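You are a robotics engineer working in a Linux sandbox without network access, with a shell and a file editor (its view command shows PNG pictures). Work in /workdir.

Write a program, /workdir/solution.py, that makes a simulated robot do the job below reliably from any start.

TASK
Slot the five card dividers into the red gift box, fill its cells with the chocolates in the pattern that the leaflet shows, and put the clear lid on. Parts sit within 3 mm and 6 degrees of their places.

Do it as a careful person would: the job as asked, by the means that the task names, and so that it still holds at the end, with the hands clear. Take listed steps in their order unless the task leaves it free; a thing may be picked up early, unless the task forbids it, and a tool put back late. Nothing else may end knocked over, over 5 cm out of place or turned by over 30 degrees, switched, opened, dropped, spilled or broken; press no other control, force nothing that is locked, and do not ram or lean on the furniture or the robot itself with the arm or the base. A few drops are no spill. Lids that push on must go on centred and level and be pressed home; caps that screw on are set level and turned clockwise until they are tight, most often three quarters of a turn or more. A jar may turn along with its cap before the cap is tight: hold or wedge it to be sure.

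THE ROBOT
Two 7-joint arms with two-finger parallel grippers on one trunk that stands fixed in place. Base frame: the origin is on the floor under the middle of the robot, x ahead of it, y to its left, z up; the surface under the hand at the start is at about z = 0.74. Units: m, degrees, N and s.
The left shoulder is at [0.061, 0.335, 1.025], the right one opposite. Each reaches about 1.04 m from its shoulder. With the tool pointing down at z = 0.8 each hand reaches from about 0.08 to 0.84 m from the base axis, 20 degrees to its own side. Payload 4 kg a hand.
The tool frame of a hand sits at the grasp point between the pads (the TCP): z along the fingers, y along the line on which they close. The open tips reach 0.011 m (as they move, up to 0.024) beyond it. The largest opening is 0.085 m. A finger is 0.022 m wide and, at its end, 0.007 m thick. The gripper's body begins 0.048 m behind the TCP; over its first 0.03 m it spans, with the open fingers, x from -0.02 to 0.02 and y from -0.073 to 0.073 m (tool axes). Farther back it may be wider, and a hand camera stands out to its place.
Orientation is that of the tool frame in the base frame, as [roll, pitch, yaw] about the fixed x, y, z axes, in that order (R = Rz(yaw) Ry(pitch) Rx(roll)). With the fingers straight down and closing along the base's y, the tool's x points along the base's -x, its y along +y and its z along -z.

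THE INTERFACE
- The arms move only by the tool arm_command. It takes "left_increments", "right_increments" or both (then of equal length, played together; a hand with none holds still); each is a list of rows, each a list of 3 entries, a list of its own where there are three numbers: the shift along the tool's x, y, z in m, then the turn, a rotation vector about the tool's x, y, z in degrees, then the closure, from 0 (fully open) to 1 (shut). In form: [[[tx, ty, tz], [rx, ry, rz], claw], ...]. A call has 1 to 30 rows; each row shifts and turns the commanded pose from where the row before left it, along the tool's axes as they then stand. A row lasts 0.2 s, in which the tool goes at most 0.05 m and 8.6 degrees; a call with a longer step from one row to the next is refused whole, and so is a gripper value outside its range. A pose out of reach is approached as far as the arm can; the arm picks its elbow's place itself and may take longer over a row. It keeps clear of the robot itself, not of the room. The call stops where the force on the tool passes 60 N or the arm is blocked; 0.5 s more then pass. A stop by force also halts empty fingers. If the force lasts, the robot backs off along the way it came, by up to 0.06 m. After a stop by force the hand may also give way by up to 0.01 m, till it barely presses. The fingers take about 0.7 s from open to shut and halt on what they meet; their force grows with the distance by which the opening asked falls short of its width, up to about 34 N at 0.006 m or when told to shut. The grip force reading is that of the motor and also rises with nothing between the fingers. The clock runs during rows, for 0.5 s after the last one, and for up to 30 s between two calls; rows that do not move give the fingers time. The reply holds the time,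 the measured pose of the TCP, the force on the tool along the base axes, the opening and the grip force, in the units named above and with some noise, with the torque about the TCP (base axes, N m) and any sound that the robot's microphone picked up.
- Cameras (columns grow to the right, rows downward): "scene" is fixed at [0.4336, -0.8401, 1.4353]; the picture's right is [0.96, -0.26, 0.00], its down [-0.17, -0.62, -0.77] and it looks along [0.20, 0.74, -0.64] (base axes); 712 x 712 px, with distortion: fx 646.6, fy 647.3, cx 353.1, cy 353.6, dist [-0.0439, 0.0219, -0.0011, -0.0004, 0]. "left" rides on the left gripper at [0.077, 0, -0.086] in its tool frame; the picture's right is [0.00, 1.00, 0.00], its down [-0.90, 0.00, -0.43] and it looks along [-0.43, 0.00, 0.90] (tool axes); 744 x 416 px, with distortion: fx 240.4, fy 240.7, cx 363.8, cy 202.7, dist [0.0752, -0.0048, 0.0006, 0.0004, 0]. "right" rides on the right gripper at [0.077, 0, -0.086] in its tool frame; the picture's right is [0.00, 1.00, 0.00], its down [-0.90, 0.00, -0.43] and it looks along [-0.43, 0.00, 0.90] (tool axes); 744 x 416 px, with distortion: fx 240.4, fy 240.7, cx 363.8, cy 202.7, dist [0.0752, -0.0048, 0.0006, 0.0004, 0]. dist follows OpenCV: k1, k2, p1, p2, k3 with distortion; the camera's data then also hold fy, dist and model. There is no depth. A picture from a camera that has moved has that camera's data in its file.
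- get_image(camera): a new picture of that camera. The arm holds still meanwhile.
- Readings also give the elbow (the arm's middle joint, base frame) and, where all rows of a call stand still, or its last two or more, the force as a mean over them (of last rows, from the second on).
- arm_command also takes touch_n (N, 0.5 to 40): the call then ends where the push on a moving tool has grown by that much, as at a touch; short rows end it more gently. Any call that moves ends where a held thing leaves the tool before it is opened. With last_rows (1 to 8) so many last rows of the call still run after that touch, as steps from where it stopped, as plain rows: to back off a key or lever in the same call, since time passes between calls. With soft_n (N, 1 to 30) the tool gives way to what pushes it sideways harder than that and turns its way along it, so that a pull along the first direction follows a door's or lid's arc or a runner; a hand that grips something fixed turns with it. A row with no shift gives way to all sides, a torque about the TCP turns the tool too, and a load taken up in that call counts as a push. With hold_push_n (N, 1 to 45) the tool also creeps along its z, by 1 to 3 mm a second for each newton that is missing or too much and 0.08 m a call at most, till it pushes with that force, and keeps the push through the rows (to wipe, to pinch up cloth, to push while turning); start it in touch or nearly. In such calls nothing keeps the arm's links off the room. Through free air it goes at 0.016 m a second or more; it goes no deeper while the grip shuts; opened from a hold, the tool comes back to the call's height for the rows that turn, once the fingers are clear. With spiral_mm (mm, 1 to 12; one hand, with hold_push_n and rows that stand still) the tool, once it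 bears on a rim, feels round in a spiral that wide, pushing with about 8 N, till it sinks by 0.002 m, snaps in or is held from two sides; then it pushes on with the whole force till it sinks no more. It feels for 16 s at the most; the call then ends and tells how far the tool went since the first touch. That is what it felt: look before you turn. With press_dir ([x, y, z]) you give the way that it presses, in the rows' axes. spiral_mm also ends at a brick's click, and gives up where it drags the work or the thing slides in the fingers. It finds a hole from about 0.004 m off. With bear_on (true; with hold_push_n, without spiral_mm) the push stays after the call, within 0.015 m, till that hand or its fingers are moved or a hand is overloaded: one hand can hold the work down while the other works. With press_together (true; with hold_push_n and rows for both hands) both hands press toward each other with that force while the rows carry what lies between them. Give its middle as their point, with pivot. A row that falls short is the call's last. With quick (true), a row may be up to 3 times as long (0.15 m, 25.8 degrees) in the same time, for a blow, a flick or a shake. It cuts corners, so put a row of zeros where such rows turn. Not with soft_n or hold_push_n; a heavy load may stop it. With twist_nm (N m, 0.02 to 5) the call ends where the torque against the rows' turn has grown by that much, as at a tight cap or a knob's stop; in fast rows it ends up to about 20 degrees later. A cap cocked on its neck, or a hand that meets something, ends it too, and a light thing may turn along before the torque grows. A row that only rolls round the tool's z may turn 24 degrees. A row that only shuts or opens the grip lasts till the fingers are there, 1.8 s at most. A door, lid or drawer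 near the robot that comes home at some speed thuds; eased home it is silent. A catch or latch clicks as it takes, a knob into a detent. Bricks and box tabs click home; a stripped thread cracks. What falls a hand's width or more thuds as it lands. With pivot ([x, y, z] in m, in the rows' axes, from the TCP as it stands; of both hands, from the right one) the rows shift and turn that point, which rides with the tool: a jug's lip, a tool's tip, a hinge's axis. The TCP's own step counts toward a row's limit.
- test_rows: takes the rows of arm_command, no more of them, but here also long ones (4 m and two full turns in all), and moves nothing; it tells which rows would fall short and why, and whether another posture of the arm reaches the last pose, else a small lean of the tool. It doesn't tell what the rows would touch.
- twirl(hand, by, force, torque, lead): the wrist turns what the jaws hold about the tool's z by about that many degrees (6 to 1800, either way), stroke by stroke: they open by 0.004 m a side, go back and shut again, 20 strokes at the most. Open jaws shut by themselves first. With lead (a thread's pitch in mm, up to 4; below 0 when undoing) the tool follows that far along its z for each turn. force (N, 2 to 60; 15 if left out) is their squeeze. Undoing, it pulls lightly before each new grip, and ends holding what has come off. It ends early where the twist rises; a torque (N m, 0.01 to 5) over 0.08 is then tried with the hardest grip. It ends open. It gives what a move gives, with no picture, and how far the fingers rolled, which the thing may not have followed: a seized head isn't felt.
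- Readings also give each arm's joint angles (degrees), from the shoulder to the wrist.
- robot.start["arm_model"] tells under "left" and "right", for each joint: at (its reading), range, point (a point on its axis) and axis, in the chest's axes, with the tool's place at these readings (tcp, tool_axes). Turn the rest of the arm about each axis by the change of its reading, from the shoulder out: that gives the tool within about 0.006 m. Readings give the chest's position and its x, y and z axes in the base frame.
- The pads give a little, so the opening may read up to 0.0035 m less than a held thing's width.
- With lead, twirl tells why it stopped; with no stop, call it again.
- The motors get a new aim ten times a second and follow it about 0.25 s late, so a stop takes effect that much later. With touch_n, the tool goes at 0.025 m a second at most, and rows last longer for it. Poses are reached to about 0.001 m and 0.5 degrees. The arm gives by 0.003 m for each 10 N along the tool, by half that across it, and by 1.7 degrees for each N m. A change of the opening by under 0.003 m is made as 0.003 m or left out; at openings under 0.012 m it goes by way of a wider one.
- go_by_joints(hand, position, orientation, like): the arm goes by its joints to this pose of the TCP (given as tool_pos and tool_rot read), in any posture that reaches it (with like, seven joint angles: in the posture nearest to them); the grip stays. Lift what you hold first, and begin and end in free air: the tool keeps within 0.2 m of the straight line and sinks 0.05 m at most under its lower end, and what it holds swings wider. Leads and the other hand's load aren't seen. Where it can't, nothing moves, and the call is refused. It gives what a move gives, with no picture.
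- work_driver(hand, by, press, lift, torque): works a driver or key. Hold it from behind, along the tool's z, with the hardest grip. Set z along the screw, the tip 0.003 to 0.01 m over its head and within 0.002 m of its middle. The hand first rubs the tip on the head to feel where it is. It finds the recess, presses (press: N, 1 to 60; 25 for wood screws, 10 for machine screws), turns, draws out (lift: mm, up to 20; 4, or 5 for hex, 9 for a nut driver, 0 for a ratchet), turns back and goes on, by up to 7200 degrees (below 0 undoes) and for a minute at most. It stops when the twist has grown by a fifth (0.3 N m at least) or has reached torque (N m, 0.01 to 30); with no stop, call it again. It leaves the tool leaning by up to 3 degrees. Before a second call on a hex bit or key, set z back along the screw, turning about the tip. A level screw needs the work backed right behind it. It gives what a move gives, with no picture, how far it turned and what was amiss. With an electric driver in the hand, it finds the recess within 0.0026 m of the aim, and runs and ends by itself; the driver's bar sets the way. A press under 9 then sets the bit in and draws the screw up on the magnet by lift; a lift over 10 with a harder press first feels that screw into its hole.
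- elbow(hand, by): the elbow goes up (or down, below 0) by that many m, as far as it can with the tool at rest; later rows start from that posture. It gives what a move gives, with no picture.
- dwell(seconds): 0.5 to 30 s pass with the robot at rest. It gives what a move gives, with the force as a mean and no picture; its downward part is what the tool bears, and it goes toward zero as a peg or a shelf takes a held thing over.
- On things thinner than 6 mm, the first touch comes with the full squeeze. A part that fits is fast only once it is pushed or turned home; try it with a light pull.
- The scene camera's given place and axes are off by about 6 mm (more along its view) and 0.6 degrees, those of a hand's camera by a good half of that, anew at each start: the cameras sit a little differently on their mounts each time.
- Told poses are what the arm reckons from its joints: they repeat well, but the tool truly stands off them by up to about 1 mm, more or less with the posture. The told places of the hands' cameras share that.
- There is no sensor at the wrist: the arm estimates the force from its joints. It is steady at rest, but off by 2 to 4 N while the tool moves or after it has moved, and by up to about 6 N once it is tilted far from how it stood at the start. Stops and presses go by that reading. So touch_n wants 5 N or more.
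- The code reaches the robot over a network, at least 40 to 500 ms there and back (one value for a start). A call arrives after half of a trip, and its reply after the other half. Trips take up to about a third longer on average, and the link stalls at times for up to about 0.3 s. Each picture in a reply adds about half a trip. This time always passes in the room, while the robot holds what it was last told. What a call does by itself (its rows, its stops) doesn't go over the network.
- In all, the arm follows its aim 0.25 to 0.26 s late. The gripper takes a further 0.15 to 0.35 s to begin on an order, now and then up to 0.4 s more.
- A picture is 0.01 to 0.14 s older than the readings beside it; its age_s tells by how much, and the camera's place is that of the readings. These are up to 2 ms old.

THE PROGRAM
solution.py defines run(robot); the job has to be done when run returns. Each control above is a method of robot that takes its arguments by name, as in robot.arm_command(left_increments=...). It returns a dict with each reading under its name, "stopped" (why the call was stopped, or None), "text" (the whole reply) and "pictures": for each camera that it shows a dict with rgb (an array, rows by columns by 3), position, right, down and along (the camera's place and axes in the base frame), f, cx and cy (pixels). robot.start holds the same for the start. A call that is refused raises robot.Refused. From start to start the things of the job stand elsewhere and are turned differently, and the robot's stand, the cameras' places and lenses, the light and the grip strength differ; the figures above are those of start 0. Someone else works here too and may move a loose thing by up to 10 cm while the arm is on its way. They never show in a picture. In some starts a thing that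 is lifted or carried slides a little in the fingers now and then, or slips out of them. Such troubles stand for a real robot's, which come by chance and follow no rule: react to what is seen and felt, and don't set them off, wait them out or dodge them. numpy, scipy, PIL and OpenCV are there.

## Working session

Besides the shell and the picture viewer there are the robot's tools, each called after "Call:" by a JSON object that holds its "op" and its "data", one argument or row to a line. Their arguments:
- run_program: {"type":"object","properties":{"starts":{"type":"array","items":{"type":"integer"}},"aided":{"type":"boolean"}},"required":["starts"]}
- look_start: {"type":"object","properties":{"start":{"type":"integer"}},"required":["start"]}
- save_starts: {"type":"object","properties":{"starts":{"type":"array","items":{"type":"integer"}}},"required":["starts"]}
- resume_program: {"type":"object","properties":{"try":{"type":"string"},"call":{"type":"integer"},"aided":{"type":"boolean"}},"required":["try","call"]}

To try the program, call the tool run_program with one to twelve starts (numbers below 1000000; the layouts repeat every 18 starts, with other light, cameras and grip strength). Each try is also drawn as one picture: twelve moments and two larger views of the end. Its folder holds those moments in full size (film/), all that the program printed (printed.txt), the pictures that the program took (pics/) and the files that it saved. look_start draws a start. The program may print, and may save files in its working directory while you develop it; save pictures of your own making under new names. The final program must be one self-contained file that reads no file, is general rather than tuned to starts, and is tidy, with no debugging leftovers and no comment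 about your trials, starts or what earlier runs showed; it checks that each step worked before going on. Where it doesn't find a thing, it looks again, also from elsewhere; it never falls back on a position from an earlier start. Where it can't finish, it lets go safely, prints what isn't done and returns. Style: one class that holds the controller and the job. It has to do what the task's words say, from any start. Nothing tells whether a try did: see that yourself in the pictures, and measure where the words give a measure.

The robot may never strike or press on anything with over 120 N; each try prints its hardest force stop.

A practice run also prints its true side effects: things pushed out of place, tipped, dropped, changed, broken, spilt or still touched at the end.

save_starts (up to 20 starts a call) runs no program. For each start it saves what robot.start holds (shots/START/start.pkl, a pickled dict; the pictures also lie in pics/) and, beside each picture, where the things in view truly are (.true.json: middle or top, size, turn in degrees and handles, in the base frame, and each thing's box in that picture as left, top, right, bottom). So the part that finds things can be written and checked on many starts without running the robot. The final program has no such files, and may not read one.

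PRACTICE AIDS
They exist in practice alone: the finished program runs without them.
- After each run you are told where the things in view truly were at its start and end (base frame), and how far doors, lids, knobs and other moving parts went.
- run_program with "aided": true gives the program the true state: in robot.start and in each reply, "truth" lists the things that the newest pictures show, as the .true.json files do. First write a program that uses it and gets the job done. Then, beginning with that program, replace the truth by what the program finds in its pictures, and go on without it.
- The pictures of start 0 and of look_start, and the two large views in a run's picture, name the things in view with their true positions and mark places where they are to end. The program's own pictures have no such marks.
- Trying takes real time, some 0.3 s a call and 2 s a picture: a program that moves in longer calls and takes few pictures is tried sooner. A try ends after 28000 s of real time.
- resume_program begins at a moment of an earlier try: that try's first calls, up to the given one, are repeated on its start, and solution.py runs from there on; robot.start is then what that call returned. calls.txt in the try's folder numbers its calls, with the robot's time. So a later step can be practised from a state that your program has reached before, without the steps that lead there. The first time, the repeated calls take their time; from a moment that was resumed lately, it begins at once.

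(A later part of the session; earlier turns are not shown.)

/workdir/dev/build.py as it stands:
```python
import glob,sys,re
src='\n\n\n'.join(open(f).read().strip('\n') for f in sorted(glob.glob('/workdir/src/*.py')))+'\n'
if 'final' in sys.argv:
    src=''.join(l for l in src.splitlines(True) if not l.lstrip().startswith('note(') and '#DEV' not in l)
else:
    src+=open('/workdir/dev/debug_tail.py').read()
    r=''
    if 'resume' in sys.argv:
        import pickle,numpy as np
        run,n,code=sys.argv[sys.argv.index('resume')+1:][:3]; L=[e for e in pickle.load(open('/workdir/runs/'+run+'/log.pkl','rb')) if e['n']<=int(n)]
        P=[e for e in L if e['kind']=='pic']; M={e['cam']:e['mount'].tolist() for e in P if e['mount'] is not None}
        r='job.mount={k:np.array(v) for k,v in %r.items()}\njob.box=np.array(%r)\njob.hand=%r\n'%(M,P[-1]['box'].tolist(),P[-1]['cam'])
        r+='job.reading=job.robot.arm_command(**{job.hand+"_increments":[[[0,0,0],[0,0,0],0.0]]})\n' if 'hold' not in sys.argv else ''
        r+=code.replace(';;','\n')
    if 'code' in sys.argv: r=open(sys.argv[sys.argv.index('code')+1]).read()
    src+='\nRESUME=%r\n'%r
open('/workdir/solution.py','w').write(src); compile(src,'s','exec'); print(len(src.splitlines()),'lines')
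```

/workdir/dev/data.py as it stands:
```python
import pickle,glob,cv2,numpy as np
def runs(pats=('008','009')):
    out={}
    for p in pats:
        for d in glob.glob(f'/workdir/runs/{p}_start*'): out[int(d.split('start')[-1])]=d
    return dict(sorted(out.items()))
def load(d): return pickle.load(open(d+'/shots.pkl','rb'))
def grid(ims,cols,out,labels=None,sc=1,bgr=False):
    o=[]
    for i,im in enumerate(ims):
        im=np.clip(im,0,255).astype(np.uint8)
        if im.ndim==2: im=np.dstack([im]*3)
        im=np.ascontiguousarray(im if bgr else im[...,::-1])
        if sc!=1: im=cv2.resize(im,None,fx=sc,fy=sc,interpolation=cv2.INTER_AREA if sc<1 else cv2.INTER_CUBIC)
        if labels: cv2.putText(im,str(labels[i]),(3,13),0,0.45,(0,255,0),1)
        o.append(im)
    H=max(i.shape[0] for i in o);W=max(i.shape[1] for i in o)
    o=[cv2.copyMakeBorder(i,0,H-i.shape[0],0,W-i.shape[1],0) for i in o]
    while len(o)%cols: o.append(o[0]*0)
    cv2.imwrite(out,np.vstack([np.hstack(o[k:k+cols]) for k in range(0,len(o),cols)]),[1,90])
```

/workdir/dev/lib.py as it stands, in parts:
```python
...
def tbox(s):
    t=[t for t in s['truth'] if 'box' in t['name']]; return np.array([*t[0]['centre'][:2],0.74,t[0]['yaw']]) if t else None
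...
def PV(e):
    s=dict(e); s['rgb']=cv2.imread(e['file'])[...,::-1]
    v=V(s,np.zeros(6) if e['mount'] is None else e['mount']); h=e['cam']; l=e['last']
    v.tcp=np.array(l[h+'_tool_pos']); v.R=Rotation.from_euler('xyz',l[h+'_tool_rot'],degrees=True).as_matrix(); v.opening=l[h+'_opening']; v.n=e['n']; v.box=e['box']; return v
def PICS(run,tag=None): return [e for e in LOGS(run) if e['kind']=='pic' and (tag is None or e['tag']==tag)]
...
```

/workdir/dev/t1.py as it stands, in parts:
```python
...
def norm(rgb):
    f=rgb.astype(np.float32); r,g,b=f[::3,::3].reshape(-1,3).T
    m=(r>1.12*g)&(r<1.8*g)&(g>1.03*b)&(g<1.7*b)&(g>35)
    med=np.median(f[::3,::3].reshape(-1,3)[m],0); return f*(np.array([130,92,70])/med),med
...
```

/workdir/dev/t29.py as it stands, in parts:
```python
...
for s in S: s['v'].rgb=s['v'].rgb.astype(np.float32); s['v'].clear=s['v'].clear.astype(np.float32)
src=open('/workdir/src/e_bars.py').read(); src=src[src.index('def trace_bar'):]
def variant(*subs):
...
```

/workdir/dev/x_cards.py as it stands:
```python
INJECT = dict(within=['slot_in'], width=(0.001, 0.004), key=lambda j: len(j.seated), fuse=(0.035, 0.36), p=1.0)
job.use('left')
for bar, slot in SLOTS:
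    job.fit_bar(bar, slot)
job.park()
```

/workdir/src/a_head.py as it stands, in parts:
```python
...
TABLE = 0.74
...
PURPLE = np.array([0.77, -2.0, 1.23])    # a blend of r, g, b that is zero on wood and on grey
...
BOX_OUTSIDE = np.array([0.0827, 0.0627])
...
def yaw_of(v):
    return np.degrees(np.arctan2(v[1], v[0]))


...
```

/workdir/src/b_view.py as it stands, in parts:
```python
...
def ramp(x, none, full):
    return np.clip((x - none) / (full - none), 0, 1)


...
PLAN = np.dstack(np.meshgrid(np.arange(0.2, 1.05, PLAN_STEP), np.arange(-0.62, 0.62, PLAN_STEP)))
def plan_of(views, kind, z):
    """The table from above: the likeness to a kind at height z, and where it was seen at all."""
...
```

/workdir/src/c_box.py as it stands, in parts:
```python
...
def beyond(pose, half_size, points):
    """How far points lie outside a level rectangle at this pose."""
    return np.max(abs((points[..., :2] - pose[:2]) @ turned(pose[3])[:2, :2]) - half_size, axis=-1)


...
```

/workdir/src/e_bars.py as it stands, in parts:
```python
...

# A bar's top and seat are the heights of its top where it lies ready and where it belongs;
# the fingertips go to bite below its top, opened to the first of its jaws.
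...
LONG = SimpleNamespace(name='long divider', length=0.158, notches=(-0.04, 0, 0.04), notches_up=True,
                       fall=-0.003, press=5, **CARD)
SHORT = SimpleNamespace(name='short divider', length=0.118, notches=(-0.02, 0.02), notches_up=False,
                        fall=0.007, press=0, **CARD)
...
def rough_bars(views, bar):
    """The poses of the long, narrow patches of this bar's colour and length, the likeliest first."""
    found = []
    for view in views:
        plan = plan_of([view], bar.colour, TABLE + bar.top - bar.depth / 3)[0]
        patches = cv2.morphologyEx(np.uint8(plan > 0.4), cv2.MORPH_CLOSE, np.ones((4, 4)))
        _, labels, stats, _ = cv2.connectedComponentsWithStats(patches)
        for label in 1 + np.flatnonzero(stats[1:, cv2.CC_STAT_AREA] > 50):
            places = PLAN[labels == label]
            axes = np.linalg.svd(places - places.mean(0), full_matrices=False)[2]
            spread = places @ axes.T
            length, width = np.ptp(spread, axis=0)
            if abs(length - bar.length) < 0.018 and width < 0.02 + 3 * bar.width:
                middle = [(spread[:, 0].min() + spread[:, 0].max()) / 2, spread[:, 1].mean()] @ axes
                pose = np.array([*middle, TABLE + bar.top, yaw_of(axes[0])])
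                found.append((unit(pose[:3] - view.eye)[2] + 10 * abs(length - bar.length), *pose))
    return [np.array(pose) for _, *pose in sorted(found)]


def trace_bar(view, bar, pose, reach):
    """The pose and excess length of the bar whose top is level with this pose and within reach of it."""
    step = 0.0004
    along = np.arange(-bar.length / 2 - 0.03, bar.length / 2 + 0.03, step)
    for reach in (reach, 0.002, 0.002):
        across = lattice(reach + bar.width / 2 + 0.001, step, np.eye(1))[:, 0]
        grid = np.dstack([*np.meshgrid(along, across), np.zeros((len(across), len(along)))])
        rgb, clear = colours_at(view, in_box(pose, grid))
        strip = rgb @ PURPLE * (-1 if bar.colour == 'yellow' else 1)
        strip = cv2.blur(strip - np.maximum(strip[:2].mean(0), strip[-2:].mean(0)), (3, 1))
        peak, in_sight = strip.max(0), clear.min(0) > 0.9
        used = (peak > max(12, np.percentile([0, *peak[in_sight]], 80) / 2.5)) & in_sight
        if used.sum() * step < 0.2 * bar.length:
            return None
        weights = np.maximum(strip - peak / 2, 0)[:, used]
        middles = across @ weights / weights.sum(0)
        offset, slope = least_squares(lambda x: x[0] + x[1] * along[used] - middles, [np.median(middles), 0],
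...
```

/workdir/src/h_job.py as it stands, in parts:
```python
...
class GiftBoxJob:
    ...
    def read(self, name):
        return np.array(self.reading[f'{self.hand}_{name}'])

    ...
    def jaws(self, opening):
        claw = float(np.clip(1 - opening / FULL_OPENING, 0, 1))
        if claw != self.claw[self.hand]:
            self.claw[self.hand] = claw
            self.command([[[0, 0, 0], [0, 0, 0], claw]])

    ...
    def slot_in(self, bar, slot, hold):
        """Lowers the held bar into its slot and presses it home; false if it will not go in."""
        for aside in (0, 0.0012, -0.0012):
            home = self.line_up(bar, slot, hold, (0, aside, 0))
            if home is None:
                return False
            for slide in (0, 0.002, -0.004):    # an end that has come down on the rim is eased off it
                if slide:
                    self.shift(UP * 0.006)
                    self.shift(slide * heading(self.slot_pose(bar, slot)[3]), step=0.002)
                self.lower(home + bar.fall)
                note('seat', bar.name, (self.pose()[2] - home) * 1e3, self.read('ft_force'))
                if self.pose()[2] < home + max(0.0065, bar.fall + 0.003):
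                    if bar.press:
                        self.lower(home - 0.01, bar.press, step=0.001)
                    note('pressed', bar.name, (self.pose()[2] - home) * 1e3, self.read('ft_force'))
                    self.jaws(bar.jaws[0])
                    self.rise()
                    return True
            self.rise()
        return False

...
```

View /workdir/v/a.jpg

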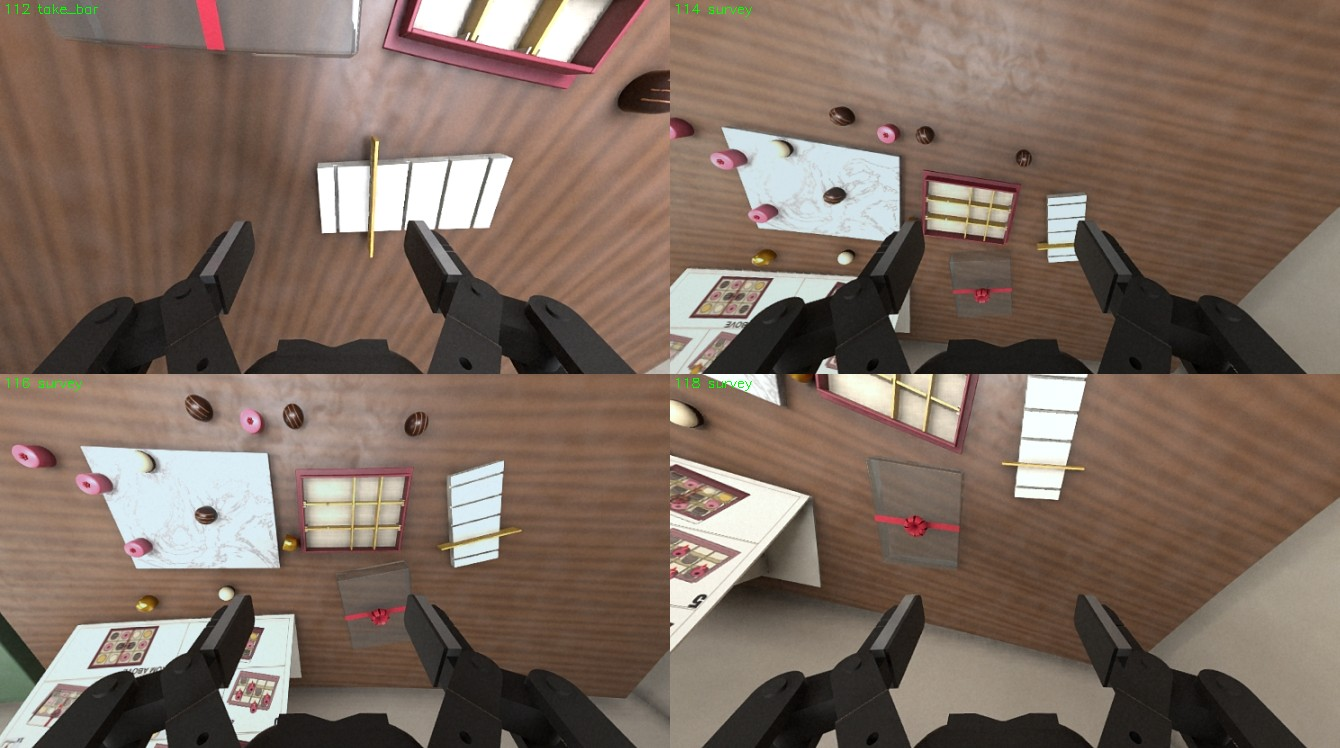

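```bash
cd /workdir/dev; sed -n 60,143p ../src/b_view.py; cat > t57.py <<'EOF'
from lib import *
import os, copy
from multiprocessing import Pool
def one(d):
    if not os.path.exists(d+'/log.pkl'): return []
    P=[e for e in PICS(d) if e['tag']=='survey' and e['cam']=='left' and e['truth']]
    out=[]
    for k in range(0,min(len(P),9),3):
        V3=[PV(e) for e in P[k:k+3]]
        T={(t['name'],*t['centre']) for e in P[k:k+3] for t in e['truth'] if 'divider' in t['name'] and t['tilt']<5 and abs(t['centre'][2]-0.756)<0.0015}
        if not T: continue
        res=[]
        for col in ('yellow','card'):
            hit=0;false=0;miss=0
            for bar in (LONG,SHORT):
                b=copy.copy(bar); b.colour=col
                F=rough_bars(V3,b); TT=[np.array(t[1:3]) for t in T if t[0].split()[0]==bar.name.split()[0]]
                box=tbox(P[k]) if tbox(P[k]) is not None else tbox(P[k+1])
                F=[f for f in F if beyond(box,BOX_OUTSIDE,f)>0]
                for t in TT:
                    n=sum(np.linalg.norm(f[:2]-t)<0.012 for f in F); hit+=n; miss+=n==0
                false+=sum(all(np.linalg.norm(f[:2]-t)>0.012 for t in TT) for f in F)
            res+= [hit,miss,false]
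        out.append((os.path.basename(d),k,len(T),*res))
    return out
R=sum(Pool(8).map(one,sorted(glob.glob('/workdir/runs/02[03679]_start*')+glob.glob('/workdir/runs/030_start*'))),[])
print(np.array([r[2:] for r in R]).sum(0))
for r in R:
    if r[4] or r[5] or r[7] or r[8]: print(r)
EOF
python t57.py
```

```text
    (fx, fy), (cx, cy) = view.focal, view.centre
    matrix = np.array([[fx, 0, cx], [0, fy, cy], [0, 0, 1]])
    flat = cv2.undistortPoints(np.reshape(pixels, (-1, 1, 2)).astype(float), matrix, view.dist)[:, 0]
    rays = np.column_stack([flat, np.ones(len(flat))]) @ view.axes.T
    return view.eye + rays * ((z - view.eye[2]) / np.minimum(rays[:, 2:], -1e-3))


def sample(image, pixels):
    grid = pixels.reshape(len(pixels), -1, 2).astype(np.float32)
    values = cv2.remap(image, grid[..., 0], grid[..., 1], cv2.INTER_LINEAR)
    return values.reshape(pixels.shape[:-1] + image.shape[2:])


def colours_at(view, points):
    """The colours seen at these points, and how freely each is seen (0 to 1)."""
    pixels = project(view, points)
    return sample(view.rgb, pixels), sample(view.clear, pixels)


def ramp(x, none, full):
    return np.clip((x - none) / (full - none), 0, 1)


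def likeness(rgb, kind):
    """How much each colour is that of this kind of thing, from 0 to 1."""
    r, g, b = np.moveaxis(rgb + 3, -1, 0)
    warm, blue = np.log(r / g), np.log(b / g)
    purple = warm + 1.26 * blue    # zero on wood and on grey, below zero on yellow
    if kind == 'red':
        return ramp(purple, 0.16, 0.36) * ramp(r, 25, 40)
    if kind == 'pink':
        return ramp(purple, 0.22, 0.5) * ramp(r, 55, 85)
    if kind == 'berry':
        return ramp(warm, 0.8, 1.15)
    if kind == 'gold':
        return ramp(purple, -0.3, -0.8) * ramp(r, 30, 50)
    if kind == 'card':
        return ramp(rgb @ [0.47, -2.0, 1.69], -15, -55)    # zero on wood and on the box's cream floor
    if kind == 'yellow':
        return ramp(rgb @ PURPLE, -8, -32)
    if kind == 'white':
        return ramp(purple, -0.04, -0.13) * ramp(warm, 0.2, 0.13) * ramp(g, 80, 130) * ramp(purple, -0.55, -0.35)
    if kind == 'dark':
        return ramp(g, 78, 50) * ramp(purple, 0.45, 0.3) * ramp(purple, -0.6, -0.3)
    if kind == 'pale':
        return ramp(warm, 0.2, 0.1) * ramp(g, 110, 150) * ramp(purple, -0.45, -0.3)
    if kind == 'marble':
        return ramp(abs(purple), 0.12, 0.06) * ramp(warm, 0.12, 0.06) * ramp(g, 60, 80)
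    return ramp(abs(purple), 0.16, 0.09) * ramp(warm, 0.05, 0.12) * ramp(g, 38, 55) * ramp(g, 190, 160)


PLAN_STEP = 0.002
PLAN = np.dstack(np.meshgrid(np.arange(0.2, 1.05, PLAN_STEP), np.arange(-0.62, 0.62, PLAN_STEP)))


def plan_of(views, kind, z):
    """The table from above: the likeness to a kind at height z, and where it was seen at all."""
    points = np.dstack([PLAN, np.full(PLAN.shape[:2], z)])
    total, weight = 0, 0
    for view in views:
        rgb, clear = colours_at(view, points)
        steep = clear * ramp(unit(view.eye - points)[..., 2], 0.42, 1.0) ** 2
        total, weight = total + steep * likeness(rgb, kind), weight + steep
    return np.float32(total / np.maximum(weight, 1e-6)), np.float32(weight > 1e-4)


def best_match(plan, stencil):
    """The place, yaw and score at which stencil(along, across) answers most on the plan."""
    span = np.arange(-55, 56) * PLAN_STEP
    grid = np.dstack(np.meshgrid(span, span))
    found = []
    for yaw in range(0, 180, 4):
        along, across = np.moveaxis(abs(grid @ turned(yaw)[:2, :2]), -1, 0)
        answer = cv2.filter2D(plan, -1, np.float32(stencil(along, across)), borderType=cv2.BORDER_CONSTANT)
        _, score, _, (col, row) = cv2.minMaxLoc(answer)
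        found.append((score, *PLAN[row, col], yaw))
    score, *pose = max(found)
    return np.array(pose), score


def share(mask):
    return mask / mask.sum()


[357 664  13  74 722  12  77]
('020_start0', 0, 5, np.int64(5), np.int64(0), 0, np.int64(9), np.int64(0), 1)
('020_start1', 0, 5, np.int64(5), np.int64(1), 5, np.int64(7), np.int64(1), 4)
('020_start13', 0, 5, np.int64(10), np.int64(0), 1, np.int64(11), np.int64(0), 1)
('023_start36', 0, 5, np.int64(6), np.int64(0), 1, np.int64(10), np.int64(0), 1)
('023_start36', 3, 3, np.int64(6), np.int64(0), 3, np.int64(6), np.int64(0), 2)
('023_start36', 6, 3, np.int64(5), np.int64(0), 2, np.int64(5), np.int64(0), 1)
('023_start47', 0, 5, np.int64(14), np.int64(0), 0, np.int64(13), np.int64(0), 1)
('023_start49', 0, 5, np.int64(7), np.int64(0), 1, np.int64(11), np.int64(0), 1)
('026_start55', 0, 5, np.int64(5), np.int64(0), 1, np.int64(5), np.int64(0), 4)
('026_start60', 0, 5, np.int64(9), np.int64(0), 3, np.int64(5), np.int64(1), 0)
('026_start61', 0, 5, np.int64(10), np.int64(0), 0, np.int64(10), np.int64(0), 1)
('026_start63', 0, 5, np.int64(9), np.int64(0), 1, np.int64(9), np.int64(1), 0)
('026_start64', 3, 3, np.int64(7), np.int64(0), 1, np.int64(7), np.int64(0), 0)
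('026_start66', 0, 5, np.int64(13), np.int64(0), 1, np.int64(13), np.int64(0), 1)
('027_start72', 0, 5, np.int64(11), np.int64(0), 1, np.int64(7), np.int64(1), 1)
('027_start72', 3, 4, np.int64(8), np.int64(0), 1, np.int64(6), np.int64(0), 1)
('027_start72', 6, 3, np.int64(4), np.int64(1), 0, np.int64(6), np.int64(0), 1)
('027_start73', 3, 4, np.int64(7), np.int64(0), 4, np.int64(9), np.int64(0), 3)
('027_start74', 3, 4, np.int64(9), np.int64(0), 1, np.int64(10), np.int64(0), 1)
('027_start75', 3, 4, np.int64(9), np.int64(0), 4, np.int64(8), np.int64(0), 3)
('027_start75', 6, 4, np.int64(10), np.int64(0), 2, np.int64(10), np.int64(0), 2)
('027_start76', 6, 2, np.int64(2), np.int64(1), 0, np.int64(2), np.int64(1), 0)
('027_start77', 3, 3, np.int64(3), np.int64(0), 1, np.int64(3), np.int64(0), 1)
('027_start77', 6, 3, np.int64(5), np.int64(0), 3, np.int64(7), np.int64(0), 3)
('029_start74', 3, 4, np.int64(9), np.int64(0), 2, np.int64(9), np.int64(0), 2)
('029_start74', 6, 2, np.int64(6), np.int64(0), 0, np.int64(5), np.int64(0), 1)
('029_start75', 3, 4, np.int64(9), np.int64(0), 2, np.int64(9), np.int64(0), 2)
('029_start75', 6, 3, np.int64(7), np.int64(0), 2, np.int64(7), np.int64(0), 3)
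('029_start77', 0, 5, np.int64(7), np.int64(0), 0, np.int64(7), np.int64(1), 0)
('029_start77', 3, 3, np.int64(3), np.int64(0), 1, np.int64(3), np.int64(0), 1)
('029_start77', 6, 3, np.int64(5), np.int64(0), 3, np.int64(5), np.int64(0), 3)
('029_start78', 0, 5, np.int64(4), np.int64(1), 2, np.int64(4), np.int64(2), 0)
('029_start78', 3, 4, np.int64(3), np.int64(1), 3, np.int64(5), np.int64(0), 3)
('029_start79', 0, 5, np.int64(9), np.int64(0), 0, np.int64(9), np.int64(0), 2)
('029_start79', 3, 4, np.int64(5), np.int64(0), 4, np.int64(8), np.int64(0), 4)
('029_start79', 6, 4, np.int64(9), np.int64(0), 3, np.int64(12), np.int64(0), 3)
('029_start80', 0, 5, np.int64(12), np.int64(0), 0, np.int64(9), np.int64(1), 0)
('029_start80', 3, 4, np.int64(10), np.int64(0), 1, np.int64(9), np.int64(0), 2)
('029_start80', 6, 3, np.int64(9), np.int64(0), 2, np.int64(9), np.int64(0), 2)
('029_start81', 0, 5, np.int64(9), np.int64(0), 0, np.int64(10), np.int64(1), 0)
('029_start81', 6, 2, np.int64(2), np.int64(0), 1, np.int64(5), np.int64(0), 1)
('030_start100', 0, 5, np.int64(10), np.int64(0), 1, np.int64(9), np.int64(0), 1)
('030_start101', 0, 5, np.int64(14), np.int64(0), 0, np.int64(13), np.int64(0), 1)
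('030_start90', 0, 5, np.int64(10), np.int64(0), 1, np.int64(9), np.int64(0), 1)
('030_start91', 0, 5, np.int64(9), np.int64(0), 1, np.int64(9), np.int64(0), 3)
('030_start93', 0, 5, np.int64(2), np.int64(3), 0, np.int64(11), np.int64(0), 0)
('030_start93', 3, 4, np.int64(4), np.int64(0), 1, np.int64(7), np.int64(0), 1)
('030_start94', 0, 5, np.int64(2), np.int64(3), 0, np.int64(11), np.int64(0), 0)
('030_start94', 3, 4, np.int64(4), np.int64(1), 1, np.int64(9), np.int64(0), 1)
('030_start94', 6, 1, 0, 1, 0, np.int64(2), np.int64(0), 0)
('030_start95', 0, 5, np.int64(6), np.int64(0), 0, np.int64(5), np.int64(2), 0)
('030_start96', 0, 5, np.int64(9), np.int64(0), 2, np.int64(9), np.int64(0), 2)
('030_start96', 3, 4, np.int64(7), np.int64(0), 3, np.int64(7), np.int64(0), 3)
('030_start97', 0, 5, np.int64(9), np.int64(0), 1, np.int64(10), np.int64(0), 1)
```

```bash
cd /workdir/dev; cat > t58.py <<'EOF'
from lib import *
import os, copy, inspect
from multiprocessing import Pool
def rb(plan,view,bar,th):
    found=[]
    patches = cv2.morphologyEx(np.uint8(plan > th), cv2.MORPH_CLOSE, np.ones((4, 4)))
    _, labels, stats, _ = cv2.connectedComponentsWithStats(patches)
    for label in 1 + np.flatnonzero(stats[1:, cv2.CC_STAT_AREA] > 50):
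        places = PLAN[labels == label]
        axes = np.linalg.svd(places - places.mean(0), full_matrices=False)[2]
        spread = places @ axes.T
        length, width = np.ptp(spread, axis=0)
        if abs(length - bar.length) < 0.018 and width < 0.02 + 3 * bar.width:
            middle = [(spread[:, 0].min() + spread[:, 0].max()) / 2, spread[:, 1].mean()] @ axes
            found.append(np.array([*middle, TABLE + bar.top, yaw_of(axes[0])]))
    return found
OPT=[(c,t) for c in('yellow','card','mean') for t in (0.1,0.2,0.3,0.4,0.6)]
def one(d):
    if not os.path.exists(d+'/log.pkl'): return []
    P=[e for e in PICS(d) if e['tag']=='survey' and e['cam']=='left' and e['truth']]
    out=[]
    for k in range(0,min(len(P),9),3):
        V3=[PV(e) for e in P[k:k+3]]
        T={(t['name'],*t['centre']) for e in P[k:k+3] for t in e['truth'] if 'divider' in t['name'] and t['tilt']<5 and abs(t['centre'][2]-0.756)<0.0015}
        if not T: continue
        box=tbox(P[k]) if tbox(P[k]) is not None else tbox(P[k+1])
        pl={c:[plan_of([v],c,TABLE+0.024-0.016/3)[0] for v in V3] for c in('yellow','card')}
        pl['mean']=[(a+b)/2 for a,b in zip(pl['yellow'],pl['card'])]
        H=[];Fa=[]
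        for c,th in OPT:
            h=[];false=0
            for bar in (LONG,SHORT):
                F=[f for p,v in zip(pl[c],V3) for f in rb(p,v,bar,th) if beyond(box,BOX_OUTSIDE,f)>0]
                TT=[np.array(t[1:3]) for t in sorted(T) if t[0].split()[0]==bar.name.split()[0]]
                h+=[sum(np.linalg.norm(f[:2]-t)<0.012 for f in F) for t in TT]
                false+=sum(all(np.linalg.norm(f[:2]-t)>0.012 for t in TT) for f in F)
            H.append(h);Fa.append(false)
        out.append((np.array(H),np.array(Fa)))
    return out
R=sum(Pool(8).map(one,sorted(glob.glob('/workdir/runs/02[03679]_start*')+glob.glob('/workdir/runs/030_start*'))),[])
H=np.hstack([r[0] for r in R]); F=sum(r[1] for r in R)
for o,h,f in zip(OPT,H,F): print(o,h.sum(),(h==0).sum(),f)
best=sorted((((H[i]+H[j])==0).sum(),OPT[i],OPT[j]) for i in range(len(OPT)) for j in range(i))
print(best[:12])
EOF
python t58.py
```

```text
('yellow', 0.1) 274 133 57
('yellow', 0.2) 413 67 58
('yellow', 0.3) 574 26 70
('yellow', 0.4) 664 13 74
('yellow', 0.6) 763 3 87
('card', 0.1) 700 4 63
('card', 0.2) 712 3 66
('card', 0.3) 716 6 72
('card', 0.4) 722 12 77
('card', 0.6) 626 40 88
('mean', 0.1) 412 67 56
('mean', 0.2) 645 15 71
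('mean', 0.3) 721 3 72
('mean', 0.4) 752 3 76
('mean', 0.6) 764 6 85
[(np.int64(2), ('card', 0.1), ('yellow', 0.4)), (np.int64(2), ('card', 0.1), ('yellow', 0.6)), (np.int64(2), ('card', 0.2), ('card', 0.1)), (np.int64(2), ('card', 0.2), ('yellow', 0.2)), (np.int64(2), ('card', 0.2), ('yellow', 0.3)), (np.int64(2), ('card', 0.2), ('yellow', 0.4)), (np.int64(2), ('card', 0.2), ('yellow', 0.6)), (np.int64(2), ('card', 0.3), ('card', 0.1)), (np.int64(2), ('card', 0.3), ('yellow', 0.2)), (np.int64(2), ('card', 0.3), ('yellow', 0.3)), (np.int64(2), ('card', 0.3), ('yellow', 0.4)), (np.int64(2), ('card', 0.3), ('yellow', 0.6))]
```

```bash
cd /workdir; python - <<'EOF'
p='src/b_view.py'; s=open(p).read()
s=s.replace("""    if kind == 'yellow':
        return ramp(rgb @ PURPLE, -8, -32)
""","")
open(p,'w').write(s)
p='src/e_bars.py'; s=open(p).read()
old=s[s.index("# A bar's top and seat"):s.index("SLOTS = ")]
new='''# A bar's top and seat are the heights of its top where it lies ready and where it belongs. The
# fingertips go to bite below its top, opened to the first of its jaws. The hand takes it down to
# stop above its seat. A short divider falls the last bit, as a held one would wedge the long ones along.
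CARD = dict(colour='card', faintest=0.2, hue=(0, 1, -1), width=0.002, depth=0.016,
            top=0.024, seat=0.020, bite=0.007, jaws=(0.014, 0.002), stand_off=0.06)
LONG = SimpleNamespace(name='long divider', length=0.158, notches=(-0.04, 0, 0.04), notches_up=True,
                       stop=-0.003, press=5, **CARD)
SHORT = SimpleNamespace(name='short divider', length=0.118, notches=(-0.02, 0.02), notches_up=False,
                        stop=0.007, press=None, **CARD)
RIBBON = SimpleNamespace(name='lid', length=0.131, colour='pink', faintest=0.4, hue=(1, -1, 0), width=0.0105,
                         depth=0.0, top=0.031, seat=0.035, bite=-0.002, jaws=(0.055, 0.032), stand_off=0.08,
                         stop=-0.003, press=15)
'''
s=s.replace(old,new)
s=s.replace("np.uint8(plan > 0.4)","np.uint8(plan > bar.faintest)")
s=s.replace("(-1 if bar.colour == 'yellow' else 1)","(1 if bar is RIBBON else -1)")
open(p,'w').write(s)
p='src/h_job.py'; s=open(p).read()
s=s.replace("bar.fall","bar.stop")
open(p,'w').write(s)
EOF
grep -n "yellow" src/*.py; sed -n '/def hand_over/,/def carry_pose/p' src/h_job.py; cat dev/rep2.py
```

```text
src/b_view.py:87:    purple = warm + 1.26 * blue    # zero on wood and on grey, below zero on yellow
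    def hand_over(self, bar, slot, card):
        """Turns the divider that is held by its edges upright, and takes it with the other hand."""
        giver, pick, hold = self.hand, self.pose(), None
        middle, along, top = np.array([card.middle - pick[:3], card.along, card.top]) @ self.axes()
        self.travel(reachable(giver, np.array([*MEETING[giver], 180, 0])))
        level = Rotation.from_euler('x', -90 * SIDE[giver], degrees=True).as_matrix() @ self.axes()
        spins = (0, -90, -180) if (level @ top)[2] < 0 else (0,)
        frames = [self.axes()] + [level @ turned(spin * SIDE[giver]) for spin in spins]
        for axes in frames[1:]:
            self.turn_to(axes)
        if self.holds(bar.depth):
            place = self.read('tool_pos') + self.axes() @ middle + UP * bar.depth / 2
            pose, self.hand = np.append(place, yaw_of(self.axes() @ along)), OTHER[giver]
            note('meeting', pose, self.reading[giver + '_joint angles'], self.reading[giver + '_elbow'])
            hold = self.grip_bar(bar, pose, slot, 0.03)
            if hold is not None:
                self.hand = giver
                self.jaws(0.035)
                self.hand = OTHER[giver]
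            self.shift(0.25 * level[:, 2])
            self.hand = giver
        for axes in frames[-2::-1]:
            self.turn_to(axes)
        if hold is not None:
            self.use(OTHER[giver])
        elif self.holds(bar.depth) and self.reach_over(pick, 0.025):
            self.lower(pick[2])
            self.jaws(bar.depth + 0.008)
        return hold

    def carry_pose(self, goal, hold):
"""Drop tests of dividers: each fit next to the truth."""
from lib import *
for run in sorted(sum([glob.glob('/workdir/runs/'+r+'*') for r in sys.argv[1:]],[])):
    print('==',run.split('/')[-1]); T=[]; out=[]
    for e in LOGS(run):
        if e['kind']=='pic' and e['truth']: T=([t for t in e['truth'] if 'divider' in t['name']]+T)[:12]
        if e['kind']!='note': continue
        a=e['args']; k=a[0]
        if k=='STOPPED': out.append('\n%d %s'%(e['n'],'DROP' if 'INJ' in a[1] else 'SLIP' if 'held' in a[1] else a[1][:90]))
        if k=='stray':
            t=min([t for t in T if t['name'][:4]==a[1][:4]] or T,key=lambda t:np.linalg.norm(np.array(t['centre'])*1e3-a[2]))
            out.append('[%d %s z%d tilt%d fit%d err%s dyaw%d f%.2f dips%s]'%(e['n'],a[1][0],t['centre'][2]*1e3-740,t['tilt'],np.degrees(np.arccos(a[4][2])),np.round(a[2]-np.array(t['centre'])*1e3).astype(int).tolist(),wrap(yaw_of(a[3])-t['yaw'],180),a[5],np.round(a[6]).astype(int).tolist()))
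        if k=='edge height': out.append('eh%.0f%s'%(a[1],'T'*bool(a[3])))
        if k=='edges': out.append('E%.0f'%a[1])
        if k=='touch': out.append('touch%.0f'%a[1])
        if k=='bite': out.append('B%.0f'%a[2])
        if k=='meeting': out.append('meet%d/%.2f'%(a[2][6],a[3][2]))
        if k=='seat' and abs(a[2])>1.5: out.append('seat%.0f'%a[2])
        if k=='held' and (a[2] is None or np.abs(a[2]).max()>2.5): out.append('held%s'%(a[2] if a[2] is None else np.round(a[2]).astype(int).tolist()))
        if k=='after' and a[2] is not None: out.append('OK' if np.abs(a[2]).max()<3 and a[4]<7 else 'bad')
        if k=='FAILED': out.append('\nFAILED '+a[1].splitlines()[-1])
    print(' '.join(out).replace(', ',','),'| tilts',[t['tilt'] for t in T[:5]])
```

```bash
cd /workdir; sed -i "s/if k=='seat' and abs(a\[2\])>1.5/if k=='seat' and abs(a[2]-7*('short' in a[1]))>2/" dev/rep2.py; python dev/build.py code dev/x_cards.py
```

```text
1647 lines
```

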